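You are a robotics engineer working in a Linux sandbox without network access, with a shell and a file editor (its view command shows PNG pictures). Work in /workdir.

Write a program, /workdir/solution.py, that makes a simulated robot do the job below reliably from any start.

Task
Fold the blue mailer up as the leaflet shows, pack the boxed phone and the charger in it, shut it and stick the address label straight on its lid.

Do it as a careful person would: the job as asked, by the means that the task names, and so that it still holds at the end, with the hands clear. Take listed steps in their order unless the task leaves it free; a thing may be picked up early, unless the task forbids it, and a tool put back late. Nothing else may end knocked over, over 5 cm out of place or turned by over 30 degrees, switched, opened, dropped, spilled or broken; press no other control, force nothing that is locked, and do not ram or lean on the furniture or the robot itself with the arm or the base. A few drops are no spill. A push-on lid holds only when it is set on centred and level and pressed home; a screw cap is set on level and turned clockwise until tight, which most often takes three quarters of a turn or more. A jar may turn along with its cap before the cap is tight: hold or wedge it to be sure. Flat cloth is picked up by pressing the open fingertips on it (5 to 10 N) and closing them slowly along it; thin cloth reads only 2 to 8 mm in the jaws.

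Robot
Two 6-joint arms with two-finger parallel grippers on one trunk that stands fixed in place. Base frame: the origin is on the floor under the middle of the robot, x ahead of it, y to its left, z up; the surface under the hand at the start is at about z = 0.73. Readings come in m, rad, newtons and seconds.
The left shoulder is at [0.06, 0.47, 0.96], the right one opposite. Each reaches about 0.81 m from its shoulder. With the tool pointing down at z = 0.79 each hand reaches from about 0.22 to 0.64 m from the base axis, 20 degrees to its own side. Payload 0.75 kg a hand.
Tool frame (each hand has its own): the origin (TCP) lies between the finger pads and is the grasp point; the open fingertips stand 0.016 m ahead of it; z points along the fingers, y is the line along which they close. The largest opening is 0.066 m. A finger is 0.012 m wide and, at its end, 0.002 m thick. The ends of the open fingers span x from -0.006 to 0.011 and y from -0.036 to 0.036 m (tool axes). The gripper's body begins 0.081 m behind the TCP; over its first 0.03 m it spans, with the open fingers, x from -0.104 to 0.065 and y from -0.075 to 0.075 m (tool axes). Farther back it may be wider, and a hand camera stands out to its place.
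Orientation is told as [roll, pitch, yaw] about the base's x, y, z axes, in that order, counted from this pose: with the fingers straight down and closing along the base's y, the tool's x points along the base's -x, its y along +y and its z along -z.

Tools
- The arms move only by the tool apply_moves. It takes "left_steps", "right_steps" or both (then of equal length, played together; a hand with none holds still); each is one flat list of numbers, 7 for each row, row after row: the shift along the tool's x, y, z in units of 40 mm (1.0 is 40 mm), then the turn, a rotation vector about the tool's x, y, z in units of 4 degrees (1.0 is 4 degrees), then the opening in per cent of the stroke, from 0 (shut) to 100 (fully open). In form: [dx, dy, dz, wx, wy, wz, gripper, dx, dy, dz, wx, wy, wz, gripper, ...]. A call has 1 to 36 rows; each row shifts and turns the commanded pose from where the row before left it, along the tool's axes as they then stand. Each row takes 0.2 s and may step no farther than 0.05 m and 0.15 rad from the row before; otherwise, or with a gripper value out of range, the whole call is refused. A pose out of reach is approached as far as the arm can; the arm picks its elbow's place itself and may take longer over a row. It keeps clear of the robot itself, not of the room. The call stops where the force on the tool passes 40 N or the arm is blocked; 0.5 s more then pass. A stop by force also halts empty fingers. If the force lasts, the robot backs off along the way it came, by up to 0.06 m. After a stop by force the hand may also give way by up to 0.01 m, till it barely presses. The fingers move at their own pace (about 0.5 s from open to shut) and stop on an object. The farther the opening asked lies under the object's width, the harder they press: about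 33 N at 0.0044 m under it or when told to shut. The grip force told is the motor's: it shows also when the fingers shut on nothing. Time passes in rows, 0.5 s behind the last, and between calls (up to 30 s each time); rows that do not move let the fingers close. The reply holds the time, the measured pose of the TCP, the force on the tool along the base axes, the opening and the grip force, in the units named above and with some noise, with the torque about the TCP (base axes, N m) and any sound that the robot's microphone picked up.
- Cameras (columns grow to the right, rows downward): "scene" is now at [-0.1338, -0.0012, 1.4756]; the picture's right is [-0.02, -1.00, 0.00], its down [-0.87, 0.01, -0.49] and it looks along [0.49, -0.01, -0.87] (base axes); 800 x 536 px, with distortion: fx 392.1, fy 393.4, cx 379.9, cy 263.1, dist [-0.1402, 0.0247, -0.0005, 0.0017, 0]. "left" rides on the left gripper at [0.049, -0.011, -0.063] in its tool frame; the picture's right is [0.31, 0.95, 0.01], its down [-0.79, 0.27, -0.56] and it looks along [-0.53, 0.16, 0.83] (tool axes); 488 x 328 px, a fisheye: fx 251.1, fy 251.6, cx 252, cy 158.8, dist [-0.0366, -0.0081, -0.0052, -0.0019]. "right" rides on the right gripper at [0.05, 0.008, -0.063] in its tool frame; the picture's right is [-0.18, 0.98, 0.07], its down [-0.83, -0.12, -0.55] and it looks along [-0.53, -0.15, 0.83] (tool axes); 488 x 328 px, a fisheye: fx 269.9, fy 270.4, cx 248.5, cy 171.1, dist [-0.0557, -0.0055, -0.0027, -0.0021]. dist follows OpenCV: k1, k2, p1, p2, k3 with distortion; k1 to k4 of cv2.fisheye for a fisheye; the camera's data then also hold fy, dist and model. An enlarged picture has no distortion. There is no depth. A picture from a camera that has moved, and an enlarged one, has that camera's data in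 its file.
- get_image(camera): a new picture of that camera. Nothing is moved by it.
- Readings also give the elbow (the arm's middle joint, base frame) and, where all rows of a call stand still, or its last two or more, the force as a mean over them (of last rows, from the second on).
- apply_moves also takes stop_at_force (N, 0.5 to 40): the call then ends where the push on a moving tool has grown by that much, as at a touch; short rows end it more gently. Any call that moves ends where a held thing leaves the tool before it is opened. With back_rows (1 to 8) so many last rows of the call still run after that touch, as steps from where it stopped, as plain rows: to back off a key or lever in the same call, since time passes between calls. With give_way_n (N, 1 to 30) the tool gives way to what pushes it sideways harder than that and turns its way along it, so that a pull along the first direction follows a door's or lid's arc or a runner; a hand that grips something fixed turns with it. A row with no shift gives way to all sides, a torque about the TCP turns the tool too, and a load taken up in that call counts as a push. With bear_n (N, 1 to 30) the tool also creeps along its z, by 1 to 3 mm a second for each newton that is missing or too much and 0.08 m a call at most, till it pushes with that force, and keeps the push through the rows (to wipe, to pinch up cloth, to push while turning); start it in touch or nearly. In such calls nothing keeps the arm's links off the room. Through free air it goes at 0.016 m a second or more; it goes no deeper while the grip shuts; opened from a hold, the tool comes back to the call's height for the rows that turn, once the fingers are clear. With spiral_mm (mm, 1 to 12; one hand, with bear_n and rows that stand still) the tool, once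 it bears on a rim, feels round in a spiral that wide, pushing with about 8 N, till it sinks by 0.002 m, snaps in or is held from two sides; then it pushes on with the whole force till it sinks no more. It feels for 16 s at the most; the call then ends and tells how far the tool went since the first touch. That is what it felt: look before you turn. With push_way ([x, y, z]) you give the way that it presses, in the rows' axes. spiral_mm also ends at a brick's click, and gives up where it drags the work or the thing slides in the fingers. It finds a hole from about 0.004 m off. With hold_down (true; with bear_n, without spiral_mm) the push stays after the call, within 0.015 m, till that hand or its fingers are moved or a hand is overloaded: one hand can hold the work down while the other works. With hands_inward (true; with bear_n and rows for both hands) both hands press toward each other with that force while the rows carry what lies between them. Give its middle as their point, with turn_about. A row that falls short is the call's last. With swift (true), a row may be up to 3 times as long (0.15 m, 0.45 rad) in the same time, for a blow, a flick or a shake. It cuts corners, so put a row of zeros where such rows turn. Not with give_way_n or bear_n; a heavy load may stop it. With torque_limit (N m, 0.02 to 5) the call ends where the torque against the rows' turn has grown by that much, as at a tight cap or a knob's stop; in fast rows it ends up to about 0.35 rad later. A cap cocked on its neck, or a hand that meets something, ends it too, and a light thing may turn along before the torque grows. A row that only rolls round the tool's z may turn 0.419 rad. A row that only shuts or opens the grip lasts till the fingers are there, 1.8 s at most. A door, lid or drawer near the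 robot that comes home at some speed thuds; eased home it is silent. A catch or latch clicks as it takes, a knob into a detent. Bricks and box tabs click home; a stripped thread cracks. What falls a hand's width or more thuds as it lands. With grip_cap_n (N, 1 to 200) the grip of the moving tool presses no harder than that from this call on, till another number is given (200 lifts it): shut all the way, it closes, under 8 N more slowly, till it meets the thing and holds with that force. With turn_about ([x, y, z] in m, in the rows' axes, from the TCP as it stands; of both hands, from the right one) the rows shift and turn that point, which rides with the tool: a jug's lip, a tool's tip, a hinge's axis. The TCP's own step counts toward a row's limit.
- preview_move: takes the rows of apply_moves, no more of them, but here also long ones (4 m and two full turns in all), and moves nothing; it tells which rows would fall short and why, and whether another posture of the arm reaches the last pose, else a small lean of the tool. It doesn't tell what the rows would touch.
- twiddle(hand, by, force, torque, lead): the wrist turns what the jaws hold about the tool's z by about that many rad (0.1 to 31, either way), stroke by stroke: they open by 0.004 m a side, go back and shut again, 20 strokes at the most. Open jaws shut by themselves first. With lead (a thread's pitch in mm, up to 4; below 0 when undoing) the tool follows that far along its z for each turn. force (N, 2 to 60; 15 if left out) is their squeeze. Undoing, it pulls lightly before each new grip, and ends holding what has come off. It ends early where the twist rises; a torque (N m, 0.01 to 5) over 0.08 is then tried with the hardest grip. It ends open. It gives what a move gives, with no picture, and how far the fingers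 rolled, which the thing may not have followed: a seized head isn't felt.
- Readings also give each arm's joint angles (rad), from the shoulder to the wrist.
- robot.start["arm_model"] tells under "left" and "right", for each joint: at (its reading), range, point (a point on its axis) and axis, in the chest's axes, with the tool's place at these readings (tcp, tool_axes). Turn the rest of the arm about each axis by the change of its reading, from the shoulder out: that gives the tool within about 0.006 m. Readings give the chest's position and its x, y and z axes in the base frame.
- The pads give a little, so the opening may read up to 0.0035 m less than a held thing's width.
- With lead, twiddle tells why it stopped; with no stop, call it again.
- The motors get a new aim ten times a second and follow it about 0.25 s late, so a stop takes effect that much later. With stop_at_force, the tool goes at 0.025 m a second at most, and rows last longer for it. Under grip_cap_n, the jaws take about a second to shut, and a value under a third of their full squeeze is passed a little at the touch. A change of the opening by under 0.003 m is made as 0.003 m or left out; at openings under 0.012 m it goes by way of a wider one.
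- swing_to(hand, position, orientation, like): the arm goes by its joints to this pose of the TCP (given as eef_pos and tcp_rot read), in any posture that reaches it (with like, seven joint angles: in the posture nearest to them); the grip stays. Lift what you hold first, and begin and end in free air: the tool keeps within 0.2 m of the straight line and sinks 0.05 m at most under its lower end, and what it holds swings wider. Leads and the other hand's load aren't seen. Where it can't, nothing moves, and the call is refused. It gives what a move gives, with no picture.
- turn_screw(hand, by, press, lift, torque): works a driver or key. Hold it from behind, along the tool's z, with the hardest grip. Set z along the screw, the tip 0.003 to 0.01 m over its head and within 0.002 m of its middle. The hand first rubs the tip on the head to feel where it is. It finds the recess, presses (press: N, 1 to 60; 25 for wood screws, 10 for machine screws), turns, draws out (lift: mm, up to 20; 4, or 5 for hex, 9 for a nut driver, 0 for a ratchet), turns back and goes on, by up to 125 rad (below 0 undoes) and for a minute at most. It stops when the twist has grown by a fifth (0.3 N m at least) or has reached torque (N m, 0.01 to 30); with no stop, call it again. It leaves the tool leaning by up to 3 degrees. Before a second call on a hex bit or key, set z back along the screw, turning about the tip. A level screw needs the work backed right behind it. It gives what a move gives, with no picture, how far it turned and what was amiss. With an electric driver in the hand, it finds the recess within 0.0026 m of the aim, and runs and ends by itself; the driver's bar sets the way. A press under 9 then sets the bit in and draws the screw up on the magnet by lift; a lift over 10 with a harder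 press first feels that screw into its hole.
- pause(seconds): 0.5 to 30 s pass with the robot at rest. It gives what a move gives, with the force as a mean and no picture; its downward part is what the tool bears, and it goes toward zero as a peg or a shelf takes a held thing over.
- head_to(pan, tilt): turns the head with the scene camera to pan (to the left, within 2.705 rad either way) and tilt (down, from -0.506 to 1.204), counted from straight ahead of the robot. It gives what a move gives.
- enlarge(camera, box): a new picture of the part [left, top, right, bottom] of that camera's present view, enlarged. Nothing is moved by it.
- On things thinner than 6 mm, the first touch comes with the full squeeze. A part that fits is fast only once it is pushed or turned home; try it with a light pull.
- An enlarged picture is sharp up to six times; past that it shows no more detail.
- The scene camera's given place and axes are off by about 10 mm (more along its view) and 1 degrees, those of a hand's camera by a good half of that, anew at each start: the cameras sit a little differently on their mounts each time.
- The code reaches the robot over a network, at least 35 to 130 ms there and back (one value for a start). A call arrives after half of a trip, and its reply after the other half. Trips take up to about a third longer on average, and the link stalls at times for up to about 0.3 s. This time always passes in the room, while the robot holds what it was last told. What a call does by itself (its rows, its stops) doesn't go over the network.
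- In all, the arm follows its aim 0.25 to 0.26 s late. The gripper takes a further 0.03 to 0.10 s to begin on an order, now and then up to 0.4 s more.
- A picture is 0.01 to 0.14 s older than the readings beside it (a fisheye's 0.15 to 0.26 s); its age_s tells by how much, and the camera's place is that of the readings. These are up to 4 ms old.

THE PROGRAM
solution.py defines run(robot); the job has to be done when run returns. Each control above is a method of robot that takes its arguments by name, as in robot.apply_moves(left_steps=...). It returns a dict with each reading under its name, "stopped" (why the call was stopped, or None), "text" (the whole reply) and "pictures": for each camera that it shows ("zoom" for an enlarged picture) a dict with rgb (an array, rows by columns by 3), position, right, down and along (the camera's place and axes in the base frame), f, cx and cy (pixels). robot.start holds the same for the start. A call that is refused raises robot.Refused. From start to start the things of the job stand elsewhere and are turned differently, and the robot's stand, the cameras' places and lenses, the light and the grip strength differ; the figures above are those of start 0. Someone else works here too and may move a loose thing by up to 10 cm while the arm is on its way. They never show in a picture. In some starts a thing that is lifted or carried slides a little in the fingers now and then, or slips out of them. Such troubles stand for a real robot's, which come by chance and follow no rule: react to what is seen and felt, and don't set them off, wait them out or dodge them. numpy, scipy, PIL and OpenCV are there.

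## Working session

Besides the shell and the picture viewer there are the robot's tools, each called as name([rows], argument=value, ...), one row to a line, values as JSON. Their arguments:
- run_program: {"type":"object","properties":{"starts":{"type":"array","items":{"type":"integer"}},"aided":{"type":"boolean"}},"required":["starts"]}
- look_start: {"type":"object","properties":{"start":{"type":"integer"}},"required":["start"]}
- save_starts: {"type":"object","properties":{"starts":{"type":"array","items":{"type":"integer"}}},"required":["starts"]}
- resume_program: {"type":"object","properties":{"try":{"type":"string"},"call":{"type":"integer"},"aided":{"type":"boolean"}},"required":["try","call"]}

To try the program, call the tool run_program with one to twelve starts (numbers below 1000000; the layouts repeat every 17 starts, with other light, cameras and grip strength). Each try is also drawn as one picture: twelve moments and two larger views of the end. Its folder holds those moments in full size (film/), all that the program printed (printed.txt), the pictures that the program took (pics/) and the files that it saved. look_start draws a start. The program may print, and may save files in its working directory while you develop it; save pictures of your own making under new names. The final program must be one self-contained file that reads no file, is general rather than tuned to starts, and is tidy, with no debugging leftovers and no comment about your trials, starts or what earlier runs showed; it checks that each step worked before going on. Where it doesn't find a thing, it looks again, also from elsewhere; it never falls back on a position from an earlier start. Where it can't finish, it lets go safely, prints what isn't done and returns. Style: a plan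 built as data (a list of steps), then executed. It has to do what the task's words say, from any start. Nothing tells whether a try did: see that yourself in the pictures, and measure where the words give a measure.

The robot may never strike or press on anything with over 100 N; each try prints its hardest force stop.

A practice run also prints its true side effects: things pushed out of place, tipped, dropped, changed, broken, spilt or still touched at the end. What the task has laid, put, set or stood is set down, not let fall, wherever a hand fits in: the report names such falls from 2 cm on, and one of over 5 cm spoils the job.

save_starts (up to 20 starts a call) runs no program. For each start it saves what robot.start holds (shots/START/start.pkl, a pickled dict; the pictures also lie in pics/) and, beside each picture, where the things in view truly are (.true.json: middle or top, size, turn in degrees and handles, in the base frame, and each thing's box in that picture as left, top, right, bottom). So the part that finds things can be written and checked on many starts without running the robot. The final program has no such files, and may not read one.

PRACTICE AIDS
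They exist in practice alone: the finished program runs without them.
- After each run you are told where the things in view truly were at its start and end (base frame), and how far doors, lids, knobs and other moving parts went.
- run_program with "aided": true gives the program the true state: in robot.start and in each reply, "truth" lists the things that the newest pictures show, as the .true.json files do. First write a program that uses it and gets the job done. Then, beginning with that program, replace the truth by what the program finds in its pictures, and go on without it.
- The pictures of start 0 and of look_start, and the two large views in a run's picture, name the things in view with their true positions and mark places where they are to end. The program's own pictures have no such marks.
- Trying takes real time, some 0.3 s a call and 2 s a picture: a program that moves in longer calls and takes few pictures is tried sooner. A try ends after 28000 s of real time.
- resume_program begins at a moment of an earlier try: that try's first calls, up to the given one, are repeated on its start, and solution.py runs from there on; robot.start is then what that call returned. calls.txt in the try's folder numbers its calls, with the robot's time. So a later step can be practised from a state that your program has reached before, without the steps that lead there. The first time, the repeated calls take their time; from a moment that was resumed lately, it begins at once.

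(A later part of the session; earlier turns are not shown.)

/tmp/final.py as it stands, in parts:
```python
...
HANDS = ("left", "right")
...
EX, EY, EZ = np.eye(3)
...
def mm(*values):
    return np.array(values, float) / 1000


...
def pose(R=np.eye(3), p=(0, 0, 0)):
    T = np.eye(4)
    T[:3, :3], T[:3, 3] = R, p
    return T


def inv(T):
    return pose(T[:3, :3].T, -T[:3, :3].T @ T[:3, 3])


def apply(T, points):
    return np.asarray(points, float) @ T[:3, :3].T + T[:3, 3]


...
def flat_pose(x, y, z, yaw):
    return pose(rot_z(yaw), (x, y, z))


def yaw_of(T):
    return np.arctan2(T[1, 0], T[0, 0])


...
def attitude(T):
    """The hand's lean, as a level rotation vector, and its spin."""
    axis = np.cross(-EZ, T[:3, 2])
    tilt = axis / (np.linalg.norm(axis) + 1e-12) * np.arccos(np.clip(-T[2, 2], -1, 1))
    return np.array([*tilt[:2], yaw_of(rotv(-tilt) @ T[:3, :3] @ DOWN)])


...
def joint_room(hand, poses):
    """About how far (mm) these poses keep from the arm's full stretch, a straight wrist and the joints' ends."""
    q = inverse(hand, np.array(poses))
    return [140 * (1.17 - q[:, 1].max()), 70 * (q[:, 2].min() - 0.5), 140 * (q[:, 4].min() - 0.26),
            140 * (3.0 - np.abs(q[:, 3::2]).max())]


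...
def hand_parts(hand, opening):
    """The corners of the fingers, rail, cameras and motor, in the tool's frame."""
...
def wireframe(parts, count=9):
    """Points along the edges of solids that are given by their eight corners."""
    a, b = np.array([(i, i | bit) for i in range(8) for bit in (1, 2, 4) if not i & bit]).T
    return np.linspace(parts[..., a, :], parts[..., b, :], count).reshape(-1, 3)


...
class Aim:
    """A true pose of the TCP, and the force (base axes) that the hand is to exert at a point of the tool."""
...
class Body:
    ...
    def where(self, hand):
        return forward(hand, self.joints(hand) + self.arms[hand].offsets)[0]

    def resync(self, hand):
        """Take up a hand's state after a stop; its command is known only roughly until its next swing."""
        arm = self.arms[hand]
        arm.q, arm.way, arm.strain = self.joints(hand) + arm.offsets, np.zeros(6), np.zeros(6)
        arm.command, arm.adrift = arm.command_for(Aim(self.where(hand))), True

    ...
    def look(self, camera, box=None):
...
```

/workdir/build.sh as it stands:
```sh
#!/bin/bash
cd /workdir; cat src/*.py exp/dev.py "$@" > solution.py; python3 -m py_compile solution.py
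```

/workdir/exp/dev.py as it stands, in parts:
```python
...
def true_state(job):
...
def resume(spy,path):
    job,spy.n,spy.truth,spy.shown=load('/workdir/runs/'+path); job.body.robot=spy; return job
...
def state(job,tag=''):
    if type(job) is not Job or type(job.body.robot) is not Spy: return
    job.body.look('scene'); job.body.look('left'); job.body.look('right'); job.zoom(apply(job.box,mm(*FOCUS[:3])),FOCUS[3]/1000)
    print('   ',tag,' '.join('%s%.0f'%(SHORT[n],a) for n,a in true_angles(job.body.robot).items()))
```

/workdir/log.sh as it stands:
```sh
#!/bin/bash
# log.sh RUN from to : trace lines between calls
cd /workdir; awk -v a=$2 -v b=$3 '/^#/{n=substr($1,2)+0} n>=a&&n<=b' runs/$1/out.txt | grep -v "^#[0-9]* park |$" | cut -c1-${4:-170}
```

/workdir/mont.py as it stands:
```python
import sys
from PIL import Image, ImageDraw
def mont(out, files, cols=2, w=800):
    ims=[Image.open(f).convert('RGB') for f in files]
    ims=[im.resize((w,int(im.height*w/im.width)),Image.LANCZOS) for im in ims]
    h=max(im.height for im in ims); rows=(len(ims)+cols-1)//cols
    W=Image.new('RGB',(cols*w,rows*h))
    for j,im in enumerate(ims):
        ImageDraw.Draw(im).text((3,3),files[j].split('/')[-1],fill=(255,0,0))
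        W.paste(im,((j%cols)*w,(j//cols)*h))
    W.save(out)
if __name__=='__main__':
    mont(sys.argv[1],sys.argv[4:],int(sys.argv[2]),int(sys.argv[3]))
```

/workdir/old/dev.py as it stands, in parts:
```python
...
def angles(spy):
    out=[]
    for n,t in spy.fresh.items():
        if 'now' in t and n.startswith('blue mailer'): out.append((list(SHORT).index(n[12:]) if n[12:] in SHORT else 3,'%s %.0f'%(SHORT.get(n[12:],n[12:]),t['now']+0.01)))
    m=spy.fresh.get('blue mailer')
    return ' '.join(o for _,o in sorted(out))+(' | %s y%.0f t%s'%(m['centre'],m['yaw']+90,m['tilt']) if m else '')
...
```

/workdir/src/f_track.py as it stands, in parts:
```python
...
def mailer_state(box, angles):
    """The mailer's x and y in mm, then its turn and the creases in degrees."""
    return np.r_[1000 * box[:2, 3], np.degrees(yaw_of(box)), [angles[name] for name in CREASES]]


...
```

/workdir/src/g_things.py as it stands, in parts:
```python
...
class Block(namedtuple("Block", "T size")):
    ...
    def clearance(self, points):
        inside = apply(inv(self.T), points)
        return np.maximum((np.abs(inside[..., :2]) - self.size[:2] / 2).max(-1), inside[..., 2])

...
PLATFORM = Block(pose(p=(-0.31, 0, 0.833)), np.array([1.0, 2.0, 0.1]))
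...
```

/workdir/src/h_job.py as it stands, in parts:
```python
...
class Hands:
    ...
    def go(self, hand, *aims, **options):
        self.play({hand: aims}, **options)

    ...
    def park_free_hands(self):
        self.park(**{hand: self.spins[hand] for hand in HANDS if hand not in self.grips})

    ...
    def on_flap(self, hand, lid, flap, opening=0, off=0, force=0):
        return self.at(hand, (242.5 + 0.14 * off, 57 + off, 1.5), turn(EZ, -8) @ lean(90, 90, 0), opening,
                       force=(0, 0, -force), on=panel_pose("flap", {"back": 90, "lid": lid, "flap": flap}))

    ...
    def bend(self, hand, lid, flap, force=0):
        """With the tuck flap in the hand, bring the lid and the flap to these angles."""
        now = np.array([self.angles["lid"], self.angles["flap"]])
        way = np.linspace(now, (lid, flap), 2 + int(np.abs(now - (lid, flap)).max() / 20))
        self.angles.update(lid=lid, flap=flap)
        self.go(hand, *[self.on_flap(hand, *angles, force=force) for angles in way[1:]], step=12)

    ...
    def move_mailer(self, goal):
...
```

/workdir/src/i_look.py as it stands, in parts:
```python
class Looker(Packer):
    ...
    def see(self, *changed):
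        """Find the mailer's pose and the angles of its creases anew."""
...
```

View /tmp/m141.png

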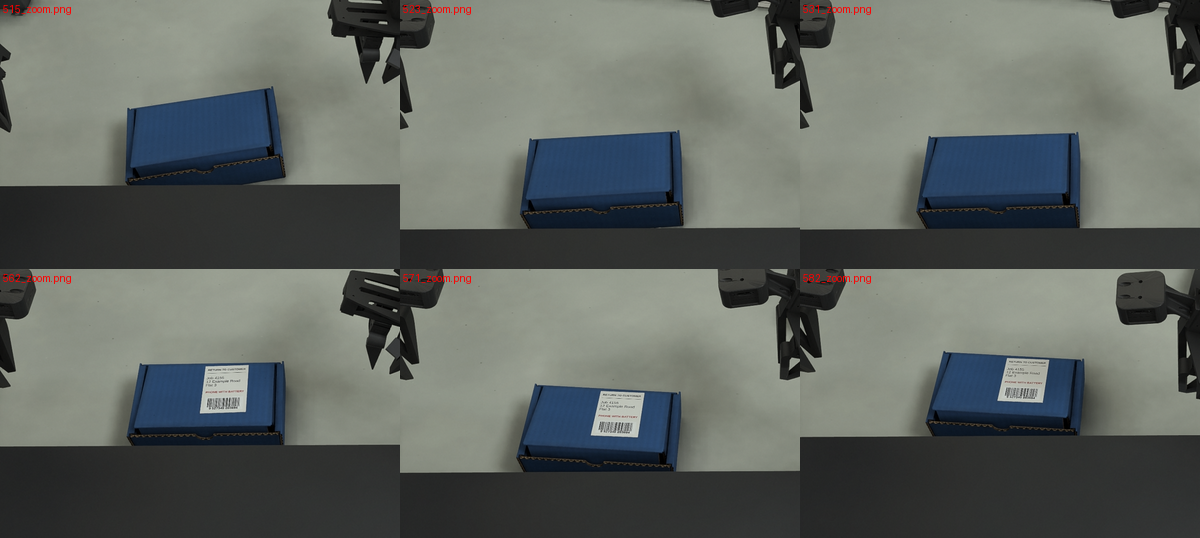

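```bash
cd /workdir && cat > exp/r.py <<'EOF'
def adopt(robot,ck,bias=(3,3)):
    job=resume(robot,ck); b=job.body; b.reply=robot.start; robot.fresh={}; robot.shown={}
    b.look('scene'); B,A=true_state(job); job.box=pose(p=mm(*bias,0))@B
    job.seen=mailer_state(job.box,job.angles)
    for h in HANDS: b.resync(h); b.arms[h].opening=0 if h in job.grips else b.reply[h+'_grip_width']
    return job
def main(robot):
    job=adopt(robot,'112_start141/ck_22.pkl'); job.park_free_hands(); job.see()
    SHOW.update({'shove','carry'}); FOCUS[:]=[0,0,30,260]
    job.move_mailer(flat_pose(.35,.154,job.box[2,3],np.radians(7))); job.park_free_hands(); job.see()
EOF
./build.sh exp/truth.py exp/r.py
```

```text
(no output)
```

resume_program(try="111_start141", call=461, aided=true)

```text
start 141: the program ran to its end; ended at 1286 s after 16 calls; force stops 0; side effects: none; picture: runs/114_start141/film.png
truly, at the start (base frame, m): blue mailer middle [0.294, 0.073, 0.732], turned -123.0 degrees; boxed phone middle [0.418, 0.439, 0.739], turned -101.0 degrees; blue mailer inside top [0.297, 0.071, 0.734], turned -123.0 degrees; charger middle [0.267, 0.32, 0.739], turned 128.0 degrees; address label middle [0.428, -0.215, 0.806], turned -114.0 degrees; blue mailer right back ear middle [0.3, -0.065, 0.732], turned to 0.0 degrees (shut 90.0, open 0.0); blue mailer right lid wing middle [0.373, -0.101, 0.732], turned to 0.0 degrees (shut 90.0, open 0.0); blue mailer back wall middle [0.362, 0.029, 0.732], turned to -0.0 degrees (shut 90.0, open 0.0); blue mailer lid middle [0.429, -0.014, 0.732], turned to -0.0 degrees (shut 90.0, open 0.0); blue mailer right outer wall middle [0.227, -0.031, 0.732], turned to -0.0 degrees (shut 90.0, open 0.0); blue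 mailer right wall top middle [0.21, -0.059, 0.732], turned to -0.0 degrees (shut 90.0, open 0.0); blue mailer tuck flap middle [0.493, -0.055, 0.732], turned to -0.0 degrees (shut 90.0, open 0.0); blue mailer left inner wall middle [0.395, 0.231, 0.732], turned to -0.0 degrees (shut 90.0, open 0.0); blue mailer right inner wall middle [0.192, -0.086, 0.732], turned to -0.0 degrees (shut 90.0, open 0.0); blue mailer left wall top middle [0.378, 0.204, 0.732], turned to -0.0 degrees (shut 90.0, open 0.0); blue mailer left lid wing middle [0.485, 0.073, 0.732], turned to 0.0 degrees (shut 90.0, open 0.0)
truly, at the end (base frame, m): blue mailer middle [0.276, 0.146, 0.732], turned -86.0 degrees; boxed phone middle [0.278, 0.144, 0.742], turned -87.0 degrees; blue mailer inside top [0.28, 0.146, 0.734], turned -86.0 degrees; charger middle [0.284, 0.137, 0.759], turned 91.0 degrees; address label middle [0.428, -0.215, 0.806], turned -114.0 degrees; blue mailer left wall top middle [0.271, 0.236, 0.791], turned to 88.1 degrees (shut 90.0, open 0.0); blue mailer right wall top middle [0.282, 0.056, 0.791], turned to 94.1 degrees (shut 90.0, open 0.0); blue mailer left lid wing middle [0.268, 0.226, 0.782], turned to 93.2 degrees (shut 90.0, open 0.0); blue mailer left outer wall middle [0.271, 0.239, 0.762], turned to 89.6 degrees (shut 90.0, open 0.0); blue mailer left inner wall middle [0.271, 0.232, 0.763], turned to 91.2 degrees (shut 90.0, open 0.0); blue mailer right back ear middle [0.31, 0.058, 0.76], turned to 89.9 degrees (shut 90.0, open 0.0); blue mailer right lid wing middle [0.278, 0.063, 0.782], turned to 88.6 degrees (shut 90.0, open 0.0); blue mailer right outer wall middle [0.282, 0.053, 0.762], turned to 89.6 degrees (shut 90.0, open 0.0); blue mailer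 left front ear middle [0.241, 0.234, 0.76], turned to 90.0 degrees (shut 90.0, open 0.0); blue mailer right inner wall middle [0.282, 0.06, 0.762], turned to 85.2 degrees (shut 90.0, open 0.0); blue mailer right front ear middle [0.253, 0.055, 0.76], turned to 90.0 degrees (shut 90.0, open 0.0)
truly, parts that move: blue mailer right back ear turns from 90 (shut) to 0 (open) degrees: 0 at the start, 0 to 89.9 on the way, 89.9 at the end; blue mailer right lid wing turns from 90 (shut) to 0 (open) degrees: 0 at the start, 0 to 142 on the way, 88.6 at the end; blue mailer back wall turns from 90 (shut) to 0 (open) degrees: -0 at the start, -0 to 91.3 on the way, 91.1 at the end; blue mailer lid turns from 90 (shut) to 0 (open) degrees: -0 at the start, -9.8 to 90.9 on the way, 76 at the end; blue mailer right outer wall turns from 90 (shut) to 0 (open) degrees: -0 at the start, -0 to 90.4 on the way, 89.6 at the end; blue mailer right wall top turns from 90 (shut) to 0 (open) degrees: -0 at the start, -0 to 95.9 on the way, 94.1 at the end; blue mailer tuck flap turns from 90 (shut) to 0 (open) degrees: -0 at the start, -0 to 151.7 on the way, 100.6 at the end; blue mailer left inner wall turns from 90 (shut) to 0 (open) degrees: -0 at the start, -0 to 91.2 on the way, 91.2 at the end
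```

```bash
cd /workdir && cat runs/114_start141/out.txt | cut -c1-220; P=runs/114_start141/pics; python3 mont.py /tmp/m.png 3 480 $(ls $P/*zoom.png | tail -6)
```

```text
#433 SEE t1266 m0.003 box(273 183 y10.7) err(1 0 0.6) L93/76 |  F89 B91 L76 lfe89 lbe90 lo90 lt88 li91 lw93 rfe90 ro90 rt95 ri85 rw89 box(271 183 732 y10 t0) ph(273 180 742 y-81 t0) ch(280 174 759 y97 t0) lab(428 -215 80
#434 park |
#436 shove L[-1 123 26] e[-1 1 -2] F[-2 2 2] g48.6 R[1 -124 26] e[1 -2 -2] F[-3 -3 3] g49.0 | rbe90
#438 shove L[-2 98 28] e[-2 -1 0] F[-1 6 -1] g48.6 R[-2 -98 31] e[-2 1 3] F[2 -4 -4] g49.0 | box(272 180 732 y10 t0) ph(273 178 742 y-82 t0) ch(280 172 759 y96 t0)
#440 carry L[77 53 30] e[0 -2 2] F[-3 5 2] g48.6 R[61 -138 31] e[-3 4 3] F[-5 -4 1] g49.0 | box(276 146 732 y4 t0) ph(278 144 742 y-87 t0) ch(284 137 759 y91 t0)
#442 shove L[-2 139 90] e[-2 -1 0] F[3 -2 -4] g48.6 R[1 -141 89] e[1 -1 -1] F[3 3 -3] g49.0 |
#443 park |
#444 SEE t1284 m0.001 box(278 148 y4.1) err(2 2 0.6) L93/76 | 
#445 SEE t1284 m0.000 box(278 148 y4.3) err(2 2 0.8) L93/76 | 
```

```bash
cd /workdir; for d in $(ls -d runs/09[0-4]_* runs/112_* runs/085_*); do [ -f $d/out.txt ] && awk -v d=$d '/^STEP 21/{f=1; printf "%s ", d} f{n=split($0,p,"|"); m=split(p[2],w," "); for(i=1;i<=m;i++) if(w[i]~/^[LT][-0-9]/) printf "%s ", w[i]} f&&/^STEP/{printf "[%s] ",$2} END{if(f) print ""}' $d/out.txt; done | cut -c1-200
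```

```text
runs/085_start24 [21] L46 T77 L42 T83 L43 T138 L66 T108 T105 L84 T95 L92 T88 [22] [23] 
runs/085_start35 [21] L47 T77 L42 T83 L39 L45 T135 L67 T134 T104 L84 T95 L90 T89 [22] [23] L92 
runs/085_start38 [21] L50 T74 L45 T80 L43 T82 L45 T136 L70 T134 T103 L88 T92 L91 T88 [22] [23] 
runs/085_start39 [21] L47 T77 L43 T83 L40 T85 L42 T138 L69 L71 T103 L87 T92 L92 T88 [22] [23] 
runs/085_start44 [21] L49 T75 L42 T83 L48 T134 L69 T132 L70 T103 L88 T91 L91 T88 [22] [23] 
runs/085_start64 [21] L49 T75 L45 T80 L42 L46 T133 L70 T131 T103 L87 T93 L92 T88 [22] [23] 
runs/085_start81 [21] L47 T76 L44 T81 L41 L43 T139 L64 T108 T105 L83 T96 L92 T88 [22] [23] 
runs/085_start83 [21] L48 T76 L43 T82 L41 T84 L45 T134 L68 T104 L84 T95 L91 T88 [22] [23] 
runs/085_start91 [21] L49 T75 L44 T81 L41 T83 L45 T137 L70 T134 T104 L85 T94 L92 T88 [22] [23] 
runs/090_start105 [21] L45 T78 L41 T84 L39 T86 L37 T88 L40 T142 L64 T144 L66 T114 T105 L84 T95 L90 T89 [22] L92 [23] 
runs/090_start107 [21] L48 T77 L44 T82 L40 T143 L65 L67 T112 T104 L85 T95 L90 T89 [22] [23] 
runs/090_start109 [21] L48 T75 L44 T81 L39 T136 L64 L66 T107 T105 L84 T96 L89 T91 [22] L91 T88 [23] 
runs/090_start114 [21] L49 T75 L46 T80 L41 T134 L70 T103 L87 T93 L92 T88 [22] [23] 
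runs/090_start115 [21] L48 T76 L42 T83 L38 L45 T137 L67 L69 T104 L86 T93 L92 T88 [22] [23] 
runs/090_start116 [21] L48 T76 L44 T81 L37 T83 L45 T136 L66 T105 L84 T95 L91 T88 [22] [23] 
runs/090_start117 [21] L47 T77 L42 T82 L38 L41 T139 L65 L67 T107 T104 L84 T95 L91 T88 [22] [23] 
runs/090_start118 [21] L48 T76 L44 T81 L41 T83 L39 T86 L44 T138 L69 T104 L86 T93 L91 T88 [22] [23] 
runs/090_start119 [21] L49 T75 L45 T81 L41 L45 T135 L68 T144 T104 L70 L88 T92 L91 T88 [22] [23] 
runs/090_start120 [21] L49 T74 L46 T79 L42 T81 L48 T138 L68 T136 L69 T104 L86 T94 L91 T88 [22] [23] 
runs/090_start121 [21] L48 T75 L43 T81 L40 L42 T139 L64 T136 L66 T108 T105 L84 T95 L90 T89 [22] L91 [23] 
runs/090_start122 [21] L48 T75 L42 T82 L41 L45 T137 L66 L68 L70 T104 L86 T93 L91 T88 [22] [23] 
runs/112_start139 [21] L47 T76 L43 T81 L39 T83 L44 T137 L68 L70 T104 L86 T93 L91 T88 [22] [23] 
runs/112_start141 [21] L49 T75 L44 T81 L41 L46 T133 L70 T103 L87 T93 L91 T88 [22] [23] 
```

```bash
cd /workdir; for f in runs/*/solution.py; do echo "$(grep -o 'def astride.*' $f | head -1) $(dirname $f)"; done | grep astride | awk '{k=$1$2$3$4$5; if(k!=p) print; p=k}'
```

```text
def astride(lid, flap, opening=0, up=0): runs/079_start21
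def astride(lid, flap, opening=32, up=0): runs/080_start21
def astride(lid, flap, opening=28.5, up=0): runs/081_start0
```

```bash
cd /workdir && ls -d runs/079* runs/080*; for d in runs/079_start21 runs/080_start21; do echo $d; grep -n "shut_lid\|press_lid\|STOP\|SEE" $d/out.txt | cut -c1-170 | head -24; done; diff <(sed -n '/def shut_lid/,/def press_lid/p' runs/080_start21/solution.py) <(sed -n '/def shut_lid/,/def press_lid/p' runs/081_start0/solution.py)
```

```text
runs/079_start21
runs/080_start21
runs/079_start21
1:#404 SEE t1123 m0.000 box(373 70 y-4.0) err(5 4 0.0) L56/53 T60/58 |  F91 L53 T58 box(368 66 727 y-4 t0) ph(364 65 737 y-94 t0) ch(359 55 754 y-94 t0)
14:#424 shut_lid L[-12 22 136] e[1 -1 1] F[2 0 2] g65.5 | box(368 66 728 y-3 t0)
15:#426 shut_lid L[-17 19 111] e[0 -1 1] F[1 -1 1] g65.5 | ph(364 65 737 y-93 t0)
18:#430 shut_lid L[-12 18 108] e[-1 -2 4] F[2 -5 1] g33.3 | L48 T106 box(372 65 727 y-4 t0) ph(367 65 737 y-94 t0) ch(362 54 754 y-93 t0)
19:#432 shut_lid L[-12 19 105] e[-1 -1 1] F[-1 0 3] g22.0 | L51 T132
26:#438 SEE t1183 m0.006 box(378 71 y-3.2) err(8 4 0.1) L23/22 T92/76 | 
34:#447 SEE t1201 m0.005 box(382 82 y-2.9) err(8 4 -0.1) L22/22 T69/67 | 
40:#458 shut_lid L[-13 23 134] e[0 0 0] F[1 0 2] g66.0 |
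41:#460 shut_lid L[-16 19 110] e[1 -1 1] F[1 0 1] g66.0 |
44:#464 shut_lid L[-11 19 107] e[0 -1 4] F[3 -4 2] g32.3 | L46 T116 box(378 79 727 y-2 t0) ph(372 78 737 y-92 t0)
45:#466 shut_lid L[-10 19 105] e[0 -1 1] F[-3 2 8] g23.0 | L49 T139
52:#472 SEE t1239 m0.006 box(385 84 y-2.2) err(7 4 -0.1) L23/22 T91/78 | 
60:#481 SEE t1257 m0.006 box(388 93 y-1.7) err(8 4 0.2) L19/18 T75/74 | 
runs/080_start21
1:#404 SEE t1123 m0.000 box(373 70 y-4.0) err(5 4 0.0) L56/53 T60/58 |  F91 L53 T58 box(368 66 727 y-4 t0) ph(364 65 737 y-94 t0) ch(359 55 754 y-94 t0)
14:#424 shut_lid L[-12 22 135] e[1 -1 1] F[1 -1 2] g65.5 |
15:#426 shut_lid L[-17 19 111] e[1 -1 1] F[1 -1 1] g65.5 |
18:#430 shut_lid L[-13 20 103] e[-2 0 -1] F[1 -3 1] g31.5 | L53 T106 box(374 65 727 y-4 t0) ph(369 65 737 y-94 t0) ch(363 54 754 y-94 t0)
19:#432 shut_lid L[-22 17 86] e[0 -3 7] F[0 0 2] g32.3 | L66 box(377 65 727 y-5 t0) ph(371 65 737 y-95 t0) ch(365 54 754 y-94 t0)
20:#434 shut_lid R[-5 -44 100] e[-1 1 1] F[1 1 1] g0.0 | T105
21:#436 shut_lid R[-10 -45 86] e[-3 0 -4] F[2 1 4] g0.0 | L72 T103
22:#438 shut_lid L[-23 18 84] e[0 -2 5] F[1 -2 -2] g60.0 |
23:#440 shut_lid L[-41 91 139] e[-1 1 -1] F[-1 0 -1] g0.0 |
24:#442 shut_lid R[-15 -46 67] e[-1 -1 -2] F[0 0 5] g0.0 | L87 T93
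25:#443 press_lid L[-29 45 77] e[-1 0 -1] F[1 -1 2] g0.0 |
26:#444 press_lid L[-31 46 59] e[-3 1 -3] F[2 -1 4] g0.0 | F89 L90 T90
27:#446 shut_lid R[-14 -45 81] e[-1 0 1] F[3 5 -3] g0.0 |
33:#453 SEE t1217 m0.000 box(383 67 y-4.6) err(6 2 0.3) L93/90 T90/89 | 
61:#480 SEE t1292 m0.000 box(384 67 y-4.9) err(6 2 0.0)  | 
65:#483 press_lid L[-29 45 77] e[0 0 -1] F[1 0 2] g0.0 |
66:#484 press_lid L[-31 45 57] e[-3 0 -4] F[0 2 6] g0.0 |
71:#490 SEE t1313 m0.000 box(384 67 y-5.0) err(6 2 -0.1)  | 
3c3
<         def astride(lid, flap, opening=32, up=0):
---
>         def astride(lid, flap, opening=28.5, up=0):
36a37
>         self.angles.update(lid=90, flap=90)
```

```bash
cd /workdir
cat > exp/adopt.py <<'EOF'
def adopt(robot,ck,bias=(3,3)):
    job=resume(robot,ck); b=job.body; b.reply=robot.start; robot.fresh={}; robot.shown={}
    b.look('scene'); B,A=true_state(job); job.box=pose(p=mm(*bias,0))@B
    job.seen=mailer_state(job.box,job.angles)
    for h in HANDS: b.resync(h); b.arms[h].opening=0 if h in job.grips else b.reply[h+'_grip_width']
    return job
EOF
cat > exp/r.py <<'EOF'
def main(robot):
    job=resume(robot,'112_start141/ck_21.pkl'); b=job.body; b.reply=robot.start
    robot.fresh={}; FOCUS[:]=[-40,30,80,160]; state(job); B,A=true_state(job); print('box',B[:3,3]*1000,np.degrees(yaw_of(B)))
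    for h in HANDS:
        T=inv(B)@b.where(h); print(h,apply(T,mm(2,0,16))*1000,np.degrees(attitude(T)),b.reply[h+'_grip_width'])
EOF
./build.sh exp/truth.py exp/r.py
```

```text
(no output)
```

resume_program(try="111_start141", call=443, aided=true)

```text
start 141: the program ran to its end; ended at 1219 s after 4 calls; force stops 0; side effects: post box lid is still touched; post box flap is still touched; picture: runs/115_start141/film.png
truly, at the start (base frame, m): blue mailer middle [0.294, 0.073, 0.732], turned -123.0 degrees; boxed phone middle [0.418, 0.439, 0.739], turned -101.0 degrees; blue mailer inside top [0.297, 0.071, 0.734], turned -123.0 degrees; charger middle [0.267, 0.32, 0.739], turned 128.0 degrees; address label middle [0.428, -0.215, 0.806], turned -114.0 degrees; blue mailer right back ear middle [0.3, -0.065, 0.732], turned to 0.0 degrees (shut 90.0, open 0.0); blue mailer right lid wing middle [0.373, -0.101, 0.732], turned to 0.0 degrees (shut 90.0, open 0.0); blue mailer back wall middle [0.362, 0.029, 0.732], turned to -0.0 degrees (shut 90.0, open 0.0); blue mailer lid middle [0.429, -0.014, 0.732], turned to -0.0 degrees (shut 90.0, open 0.0); blue mailer right outer wall middle [0.227, -0.031, 0.732], turned to -0.0 degrees (shut 90.0, open 0.0); blue mailer right wall top middle [0.21, -0.059, 0.732], turned to -0.0 degrees (shut 90.0, open 0.0); blue mailer tuck flap middle [0.493, -0.055, 0.732], turned to -0.0 degrees (shut 90.0, open 0.0); blue mailer left inner wall middle [0.395, 0.231, 0.732], turned to -0.0 degrees (shut 90.0, open 0.0); blue mailer right inner wall middle [0.192, -0.086, 0.732], turned to -0.0 degrees (shut 90.0, open 0.0); blue mailer left wall top middle [0.378, 0.204, 0.732], turned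 to -0.0 degrees (shut 90.0, open 0.0); blue mailer left lid wing middle [0.485, 0.073, 0.732], turned to 0.0 degrees (shut 90.0, open 0.0)
truly, at the end (base frame, m): blue mailer middle [0.28, 0.183, 0.732], turned -80.0 degrees; boxed phone middle [0.279, 0.18, 0.742], turned -81.0 degrees; blue mailer inside top [0.284, 0.184, 0.734], turned -80.0 degrees; charger middle [0.285, 0.174, 0.759], turned 97.0 degrees; address label middle [0.428, -0.215, 0.806], turned -114.0 degrees; blue mailer tuck flap middle [0.254, 0.178, 0.857], turned to 94.4 degrees (shut 90.0, open 0.0); blue mailer lid middle [0.302, 0.187, 0.832], turned to 33.4 degrees (shut 90.0, open 0.0); blue mailer left lid wing middle [0.27, 0.263, 0.82], turned to 93.3 degrees (shut 90.0, open 0.0); blue mailer right lid wing middle [0.299, 0.102, 0.82], turned to 85.8 degrees (shut 90.0, open 0.0); blue mailer right wall top middle [0.296, 0.094, 0.791], turned to 94.9 degrees (shut 90.0, open 0.0); blue mailer right front ear middle [0.267, 0.089, 0.76], turned to 89.4 degrees (shut 90.0, open 0.0); blue mailer left wall top middle [0.264, 0.272, 0.791], turned to 88.3 degrees (shut 90.0, open 0.0); blue mailer right outer wall middle [0.296, 0.091, 0.762], turned to 89.6 degrees (shut 90.0, open 0.0); blue mailer right inner wall middle [0.295, 0.098, 0.762], turned to 84.4 degrees (shut 90.0, open 0.0); blue mailer front wall middle [0.229, 0.174, 0.761], turned to 89.5 degrees (shut 90.0, open 0.0); blue mailer back wall middle [0.33, 0.192, 0.762], turned to 91.0 degrees (shut 90.0, open 0.0)
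truly, parts that move: blue mailer right back ear turns from 90 (shut) to 0 (open) degrees: 0 at the start, 0 to 89.5 on the way, 89.5 at the end; blue mailer right lid wing turns from 90 (shut) to 0 (open) degrees: 0 at the start, 0 to 142 on the way, 85.8 at the end; blue mailer back wall turns from 90 (shut) to 0 (open) degrees: -0 at the start, -0 to 91.3 on the way, 91 at the end; blue mailer lid turns from 90 (shut) to 0 (open) degrees: -0 at the start, -9.8 to 34.6 on the way, 33.4 at the end; blue mailer right outer wall turns from 90 (shut) to 0 (open) degrees: -0 at the start, -0 to 89.6 on the way, 89.6 at the end; blue mailer right wall top turns from 90 (shut) to 0 (open) degrees: -0 at the start, -0 to 95.9 on the way, 94.9 at the end; blue mailer tuck flap turns from 90 (shut) to 0 (open) degrees: -0 at the start, -0 to 94.4 on the way, 94.4 at the end; blue mailer left inner wall turns from 90 (shut) to 0 (open) degrees: -0 at the start, -0 to 91 on the way, 91 at the end
```

```bash
cd /workdir && cat runs/115_start141/out.txt | cut -c1-220; P=runs/115_start141/pics; python3 mont.py /tmp/m.png 2 560 $(ls $P/*.png | tail -4)
```

```text
     F90 B91 L33 T94 lt88 li91 lw93 rfe89 ro90 rt95 ri84 rw86
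box [279.7 183.  729.4] 10.065969973231018
left [ -9.2  19.8 110.4] [ -6.4  10.2 -90.6] 0.0659
right [ -47.5 -126.7  102.7] [ 93.5 -12.1  28.4] 0.0138
```

View /tmp/m.png

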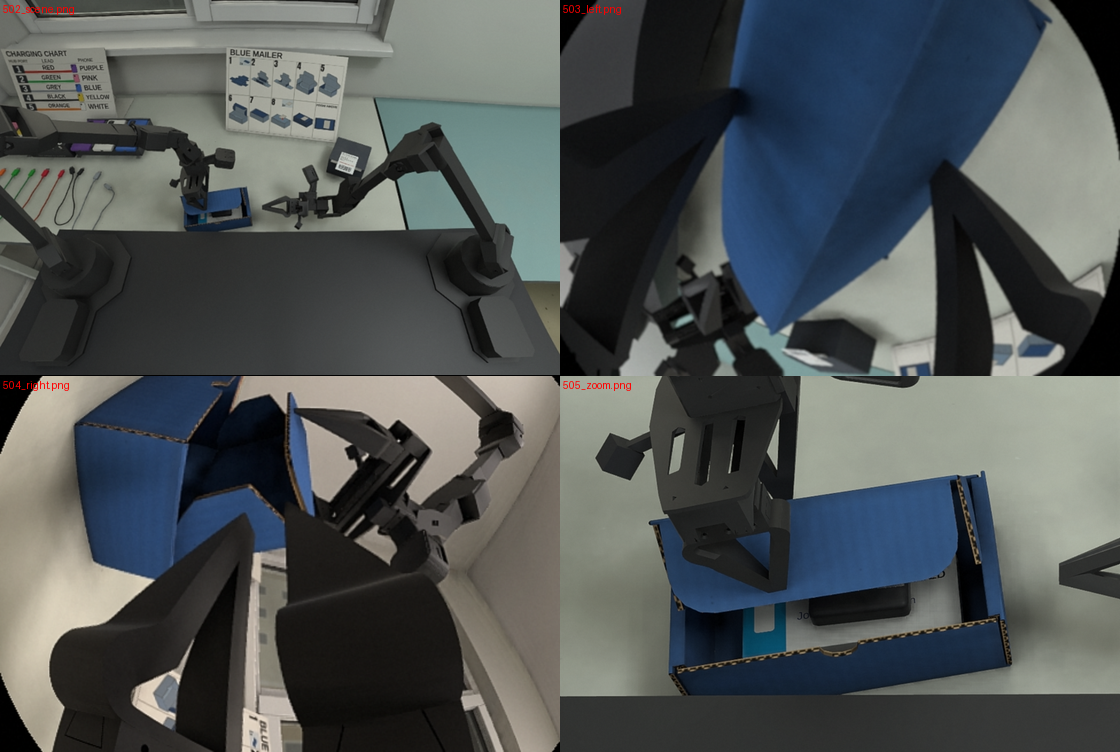

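```bash
cd /workdir && ./ed <<'EOF'
sub('h','''        """With the tuck flap in the hand, bring the lid and the flap to these angles."""
        now = np.array([self.angles["lid"], self.angles["flap"]])
        way = np.linspace(now, (lid, flap), 2 + int(np.abs(now - (lid, flap)).max() / 20))
        self.angles.update(lid=lid, flap=flap)
        self.go(hand, *[self.on_flap(hand, *angles, force=force) for angles in way[1:]], step=12)
''','''        """Bring the lid and the tuck flap to these angles, by the place where the hand holds the flap by now."""
        now = np.array([self.angles["lid"], self.angles["flap"]])
        slip = apply(inv(self.on_flap(hand, *now).T), self.body.arms[hand].goal.T[:3, 3]) * (EX + EZ)
        way = np.linspace(now, (lid, flap), 2 + int(np.abs(now - (lid, flap)).max() / 20))
        aims = [self.on_flap(hand, *angles, force=force) for angles in way[1:]]
        self.angles.update(lid=lid, flap=flap)
        self.go(hand, *[Aim(aim.T @ pose(p=slip), aim.force, aim.at) for aim in aims], step=12)
''')
sub('h','''{"back": 90, "left wing": angle}, (165, 122), axes)
''','''{"back": 90, "left wing": angle},
                                     (165, np.interp(angle, [20, 80], [117, 122])), axes)
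''')
sub('h','''        self.bend("right", 52, 72)
        self.bend("right", 46, 80)
''','''        self.bend("right", 46, 78)
        self.see("lid")
        self.bend("right", 52, 72)
        self.bend("right", 46, 80)
''')
sub('h','''            return min(8, *joint_room(hand, poses))

        def both''','''            points = np.vstack([apply(T, wireframe(hand_parts(hand, 0.05))) for T in poses])
            return min(8, *joint_room(hand, poses), 1000 * PLATFORM.clearance(points).min() - 10)

        def both''')
sub('h','both((99, 28), (99, 28, 5))','both((99, 28), (99, 28, 11))')
sub('j','''    def gripped(self, hand, what, low=1, high=4):
        return (low''','''    def see(self, *changed):
        pass

    def gripped(self, hand, what, low=1, high=4):
        return (low''')
EOF
N=$(grep "STEP 10" runs/112_start139/out.txt | sed 's/.*call \([0-9]*\).*/\1/'); ./log.sh 112_start139 $((N-22)) $((N+26)); grep -n "swing_to" runs/111_start139/calls.txt | head; awk '$1>195 && $1<260 {printf "%s:%s:%s ", $1, $2, substr($4,1,3)}' runs/111_start139/calls.txt
```

```text
#195 SEE t556 m0.001 box(370 13 y12.1) err(-1 1 -0.2)  | 
#197 clamp_ears R[10 -90 9] e[0 0 -1] F[-3 -3 3] g40.8 |
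#198 clamp_ears R[10 -91 4] e[-1 -1 0] F[-4 -2 17] g40.5 |
#200 pinch_wing L[111 154 146] e[1 1 0] F[1 0 1] g42.5 |
#201 pinch_wing L[102 110 115] e[0 2 -1] F[-3 2 2] g42.5 |
#202 pinch_wing L[100 109 116] e[1 -1 -1] F[3 -5 0] g1.7 | L3 lw5
#203 clamp_ears L[50 109 126] e[0 -1 0] F[5 -6 -5] g1.7 | B89 lw-0
#204 clamp_ears R[11 -90 4] e[0 -1 0] F[-1 -1 17] g7.8 | rfe92 rbe89
#205 clamp_ears R[11 -90 4] e[0 0 0] F[-1 0 17] g2.0 | rfe88 rbe87
#206 open_lid_wide R[11 -89 4] e[0 0 0] F[0 -2 24] g2.0 | box(371 14 737 y12 t0)
#207 open_lid_wide L[113 109 89] e[-1 0 1] F[-6 -1 1] g2.0 | L-70 lw15
#209 open_lid_wide L[91 110 115] e[1 0 0] F[4 -2 -3] g1.7 | L-37 lw8
#210 release L[90 111 114] e[1 0 0] F[4 -3 -3] g39.8 | lw2
#211 release L[108 169 150] e[1 1 0] F[4 -2 -2] g39.8 |
#212 release R[10 -89 5] e[2 1 2] F[0 0 -2] g20.1 | B78 box(376 15 737 y10 t0)
#213 release R[-23 -90 65] e[-1 0 -1] F[3 2 -3] g20.1 |
#216 SEE t620 m0.002 box(375 16 y9.6) err(-1 1 -0.3) B78/78 L-39/-37 rfe91/88 rbe88/87 | 
STEP 10 crease the right side wall call 216 t 620
#219 hold_front L[-52 53 23] e[0 1 1] F[-1 4 3] g25.2 |
#220 hold_front L[-53 53 23] e[-1 0 1] F[-1 -1 14] g1.7 | F90
#221 carry L[-40 154 23] e[-1 -2 1] F[1 -7 9] g1.7 | B76 box(356 102 737 y-6 t0)
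#222 release L[-52 54 23] e[0 0 2] F[2 -2 -2] g23.8 | F86
#223 release L[-51 76 89] e[1 1 1] F[4 -3 -2] g23.8 |
#225 SEE t646 m0.002 box(356 104 y-6.6) err(0 0 -0.2)  | 
#227 clamp_ears L[10 91 11] e[0 1 1] F[-2 2 3] g38.4 |
#228 clamp_ears L[10 92 4] e[-1 2 0] F[-4 3 17] g38.4 |
#230 pinch_wing R[132 -149 133] e[1 0 0] F[-3 -4 1] g42.8 |
#231 pinch_wing R[118 -108 99] e[0 0 0] F[-4 -4 2] g42.8 |
#232 pinch_wing R[110 -107 107] e[0 0 -1] F[6 5 -4] g2.7 | L-39 rw21
#233 clamp_ears R[90 -109 114] e[0 1 0] F[5 6 -3] g2.7 | B88 L-36 rw9
#234 clamp_ears L[10 92 4] e[-1 3 0] F[0 0 18] g8.8 | lfe92 lbe89
#235 clamp_ears L[10 91 4] e[-1 1 0] F[1 -1 12] g2.0 | lfe88
#236 release R[90 -110 114] e[0 1 1] F[5 3 -3] g19.7 |
#237 release R[108 -168 149] e[0 0 -1] F[4 4 -2] g19.7 |
#240 hold_down R[-22 -146 8] e[-2 -1 -1] F[0 0 2] g0.0 |
#241 bear R[-23 -147 3] e[-3 -2 -3] F[-3 -3 16] g0.0 |
1:1 1.6 s swing_to
2:2 3.4 s swing_to
254:254 725.9 s swing_to
255:255 726.7 s swing_to
271:271 772.5 s swing_to
305:305 859.0 s swing_to
431:431 1191.3 s swing_to
436:436 1208.8 s swing_to
196:561.3:app 197:563.3:app 198:565.1:app 199:567.5:app 200:567.7:enl 201:574.1:app 202:576.3:app 203:577.7:app 204:579.7:app 205:581.6:app 206:584.0:app 207:584.1:enl 208:592.4:app 209:596.0:app 210:597.2:app 211:604.7:app 212:607.4:app 213:609.2:app 214:610.6:app 215:613.3:app 216:616.6:app 217:618.2:app 218:619.7:app 219:624.5:app 220:629.1:pau 221:631.7:app 222:633.3:app 223:635.1:app 224:637.4:app 225:639.2:app 226:646.7:app 227:648.1:app 228:648.2:enl 229:651.5:app 230:657.7:app 231:662.0:app 232:664.3:app 233:668.1:app 234:670.1:app 235:671.9:app 236:674.4:app 237:674.5:enl 238:683.0:app 239:686.6:app 240:687.9:app 241:695.3:app 242:698.7:app 243:700.5:app 244:702.5:app 245:704.8:app 246:708.2:app 247:709.0:app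 248:710.7:app 249:712.6:app 250:714.2:app 251:716.0:app 252:723.6:app 253:725.0:app 254:725.9:swi 255:726.7:swi 256:726.8:enl 257:729.7:app 258:733.3:app 259:734.5:app 
```

```bash
cd /workdir && sed -n '/^class Tracker/,$p' src/f_track.py; cat > exp/r.py <<'EOF'
def main(robot):
    job=adopt(robot,'112_start141/ck_22.pkl'); job.park_free_hands(); job.see()
    for x,y,a in ((.35,.154,7),(.262,.11,-4),(.34,.1,7)):
        job.move_mailer(flat_pose(x,y,job.box[2,3],np.radians(a))); job.park_free_hands(); job.see()
EOF
./build.sh exp/truth.py exp/adopt.py exp/r.py
```

```text
class Tracker:
    """Fits the mailer's state to the blue in one picture and to the thin brown lines of its cut edges."""

    def __init__(self, view, table, hidden, other_blue):
        self.view, self.table = view, table
        blue, level = np.uint8(blue_mask(view.rgb)), blueness(cv2.GaussianBlur(view.rgb, (0, 0), 1))
        past_halfway = 2 * level > cv2.dilate(level, disc(4)) + cv2.erode(level, disc(4))
        blue = cv2.erode(blue, disc(2)) | cv2.dilate(blue, disc(2)) & past_halfway
        card = cv2.morphologyEx(cv2.morphologyEx(blue, cv2.MORPH_CLOSE, disc(6)), cv2.MORPH_OPEN, disc(2))
        dark = np.uint8(view.rgb.max(2) < 0.55 * np.median(view.rgb[..., 2][card > 0]))
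        enclosed = ndimage.binary_fill_holes(card | cv2.morphologyEx(dark, cv2.MORPH_OPEN, disc(4)) & ~hidden)
        hidden = (hidden | enclosed) & (card == 0)
        unknown = np.pad((hidden | other_blue & (card > 0))[1:-1, 1:-1], 1, constant_values=True)
        self.card = np.float32(2.0 * card - 1) * ~unknown
        self.clear = distance_to(unknown)
        self.to_outline = cv2.GaussianBlur(distance_to(card) - distance_to(1 - card) + card - 0.5, (0, 0), 1)
        warmth = cv2.GaussianBlur(view.rgb[..., 0] - 0.8 * view.rgb[..., 2], (0, 0), 1.5)
        lines = (cv2.morphologyEx(warmth, cv2.MORPH_TOPHAT, disc(7)) > 12) & (warmth > 0) & (self.to_outline < -2)
        self.to_cut = cv2.GaussianBlur(distance_to(lines) - distance_to(~lines), (0, 0), 1.5) + 2.5
        self.cut = (np.exp(-(self.to_cut / 6) ** 2) - 0.4) * (self.to_outline < -4) * (self.clear > 3)
        self.coarse = cv2.resize(self.card, tuple(view.size // 2), interpolation=cv2.INTER_AREA)

    def shape(self, state):
        return Shape(state, self.table, self.view)

    def score(self, state):
        shape = self.shape(state)
        cuts = self.view.project(shape.edge_points(shape.cuts()))
        return 4 * np.vdot(self.coarse, np.float32(shape.silhouette(2))) + 100 * lookup(self.cut, cuts).sum()

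    def search(self, state):
        """The state with the mailer pushed and turned to where its silhouette fits best."""
        card = np.pad(cv2.resize(self.card, tuple(self.view.size // 4), interpolation=cv2.INTER_AREA), 50)
        middle, trials = np.array([*state[:2] / 1000, self.table]), [state]
        for yaw in range(-32, 33, 4):
            trial = state + yaw * np.eye(len(state))[2]
            fit = cv2.matchTemplate(card, np.float32(self.shape(trial).silhouette(4)), cv2.TM_CCORR)
            shift = 4 * (np.array(cv2.minMaxLoc(fit)[3]) - 50)
            trial[:2] = 1000 * self.view.on_plane(self.view.project(middle) + shift, self.table)[0, :2]
            trials.append(trial)
        return max(trials, key=self.score)

    def scan(self, state, name, expected, trust):
        """The state with one crease at the angle that fits best; an open lid is tried together with its folded flap."""
        i = 3 + CREASES.index(name)
        ranges = [span(*crease_range(name), 5)]
        if name == "lid" and expected[i] < 45 < expected[i + 1]:
            ranges = [span(-40, 45, 4), span(50, 100, 5)]
        trials = [state] + [np.r_[state[:i], angles, state[i + len(angles):]] for angles in product(*ranges)]
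        return max(trials, key=lambda trial: self.score(trial) - trust * np.log1p(abs(trial - expected)[3:] / 5).sum())

    def refine(self, state, expected, spread, tolerances):
        def errors(x):
            shape = self.shape(x)
            off = np.r_[lookup(self.to_outline, self.view.project(shape.edge_points(outline, True))),
                        lookup(self.to_cut, self.view.project(shape.edge_points(cuts)))]
            return np.r_[off / np.hypot(1, off / tolerance), 3 * (x - expected) / spread]

        low, high = np.array([(-np.inf, np.inf)] * 3 + [crease_range(name) for name in CREASES]).T
        for tolerance in tolerances:
            shape = self.shape(state)
            outline, cuts = shape.outline(), shape.cuts()
            pixels = self.view.project(shape.edge_points(outline, True))
            outline = outline[lookup(self.clear, pixels) > 2 + np.abs(lookup(self.to_outline, pixels))]
            cuts = np.setdiff1d(cuts[lookup(self.cut, self.view.project(shape.edge_points(cuts))) != 0], outline)
            state = least_squares(errors, np.clip(state, low + 0.1, high - 0.1), bounds=(low, high), max_nfev=8).x
        return state

    def fit(self, before, expected, changed, known):
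        """Begin at the expected state; if that doesn't explain the picture, also as if the last step had failed."""
        spread = np.r_[20, 20, 8, [25 if name in changed else 0.1 if name in known else 5 if abs(angle) > 5 else 1.5
                                   for name, angle in zip(CREASES, expected[3:])]]
        fits, free = [], [name for name in CREASES if name not in known]
        for share, moved in product((1, 0, 0.5), (True, False)):
            state = np.r_[expected[:3], (before + share * (expected - before))[3:]]
            state = self.search(state) if moved else state
            for names, tolerances in ((changed, (8, 4)), (free, (5, 2.5, 1.5))):
                for name in names:
                    state = self.scan(state, name, expected, 30 if name in changed else 200)
                state = self.refine(state, expected, np.hypot(spread, state - expected), tolerances)
            fits.append(state)
            if self.misfit(state) < 0.008:
                break
        return max(fits, key=self.score)

    def misfit(self, state):
        """The share of the card that a state doesn't account for."""
        wrong = np.uint8(self.card * (2.0 * self.shape(state).silhouette() - 1) < 0)
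        return cv2.morphologyEx(wrong, cv2.MORPH_OPEN, disc(3)).sum() / max(1, (self.card > 0).sum())
```

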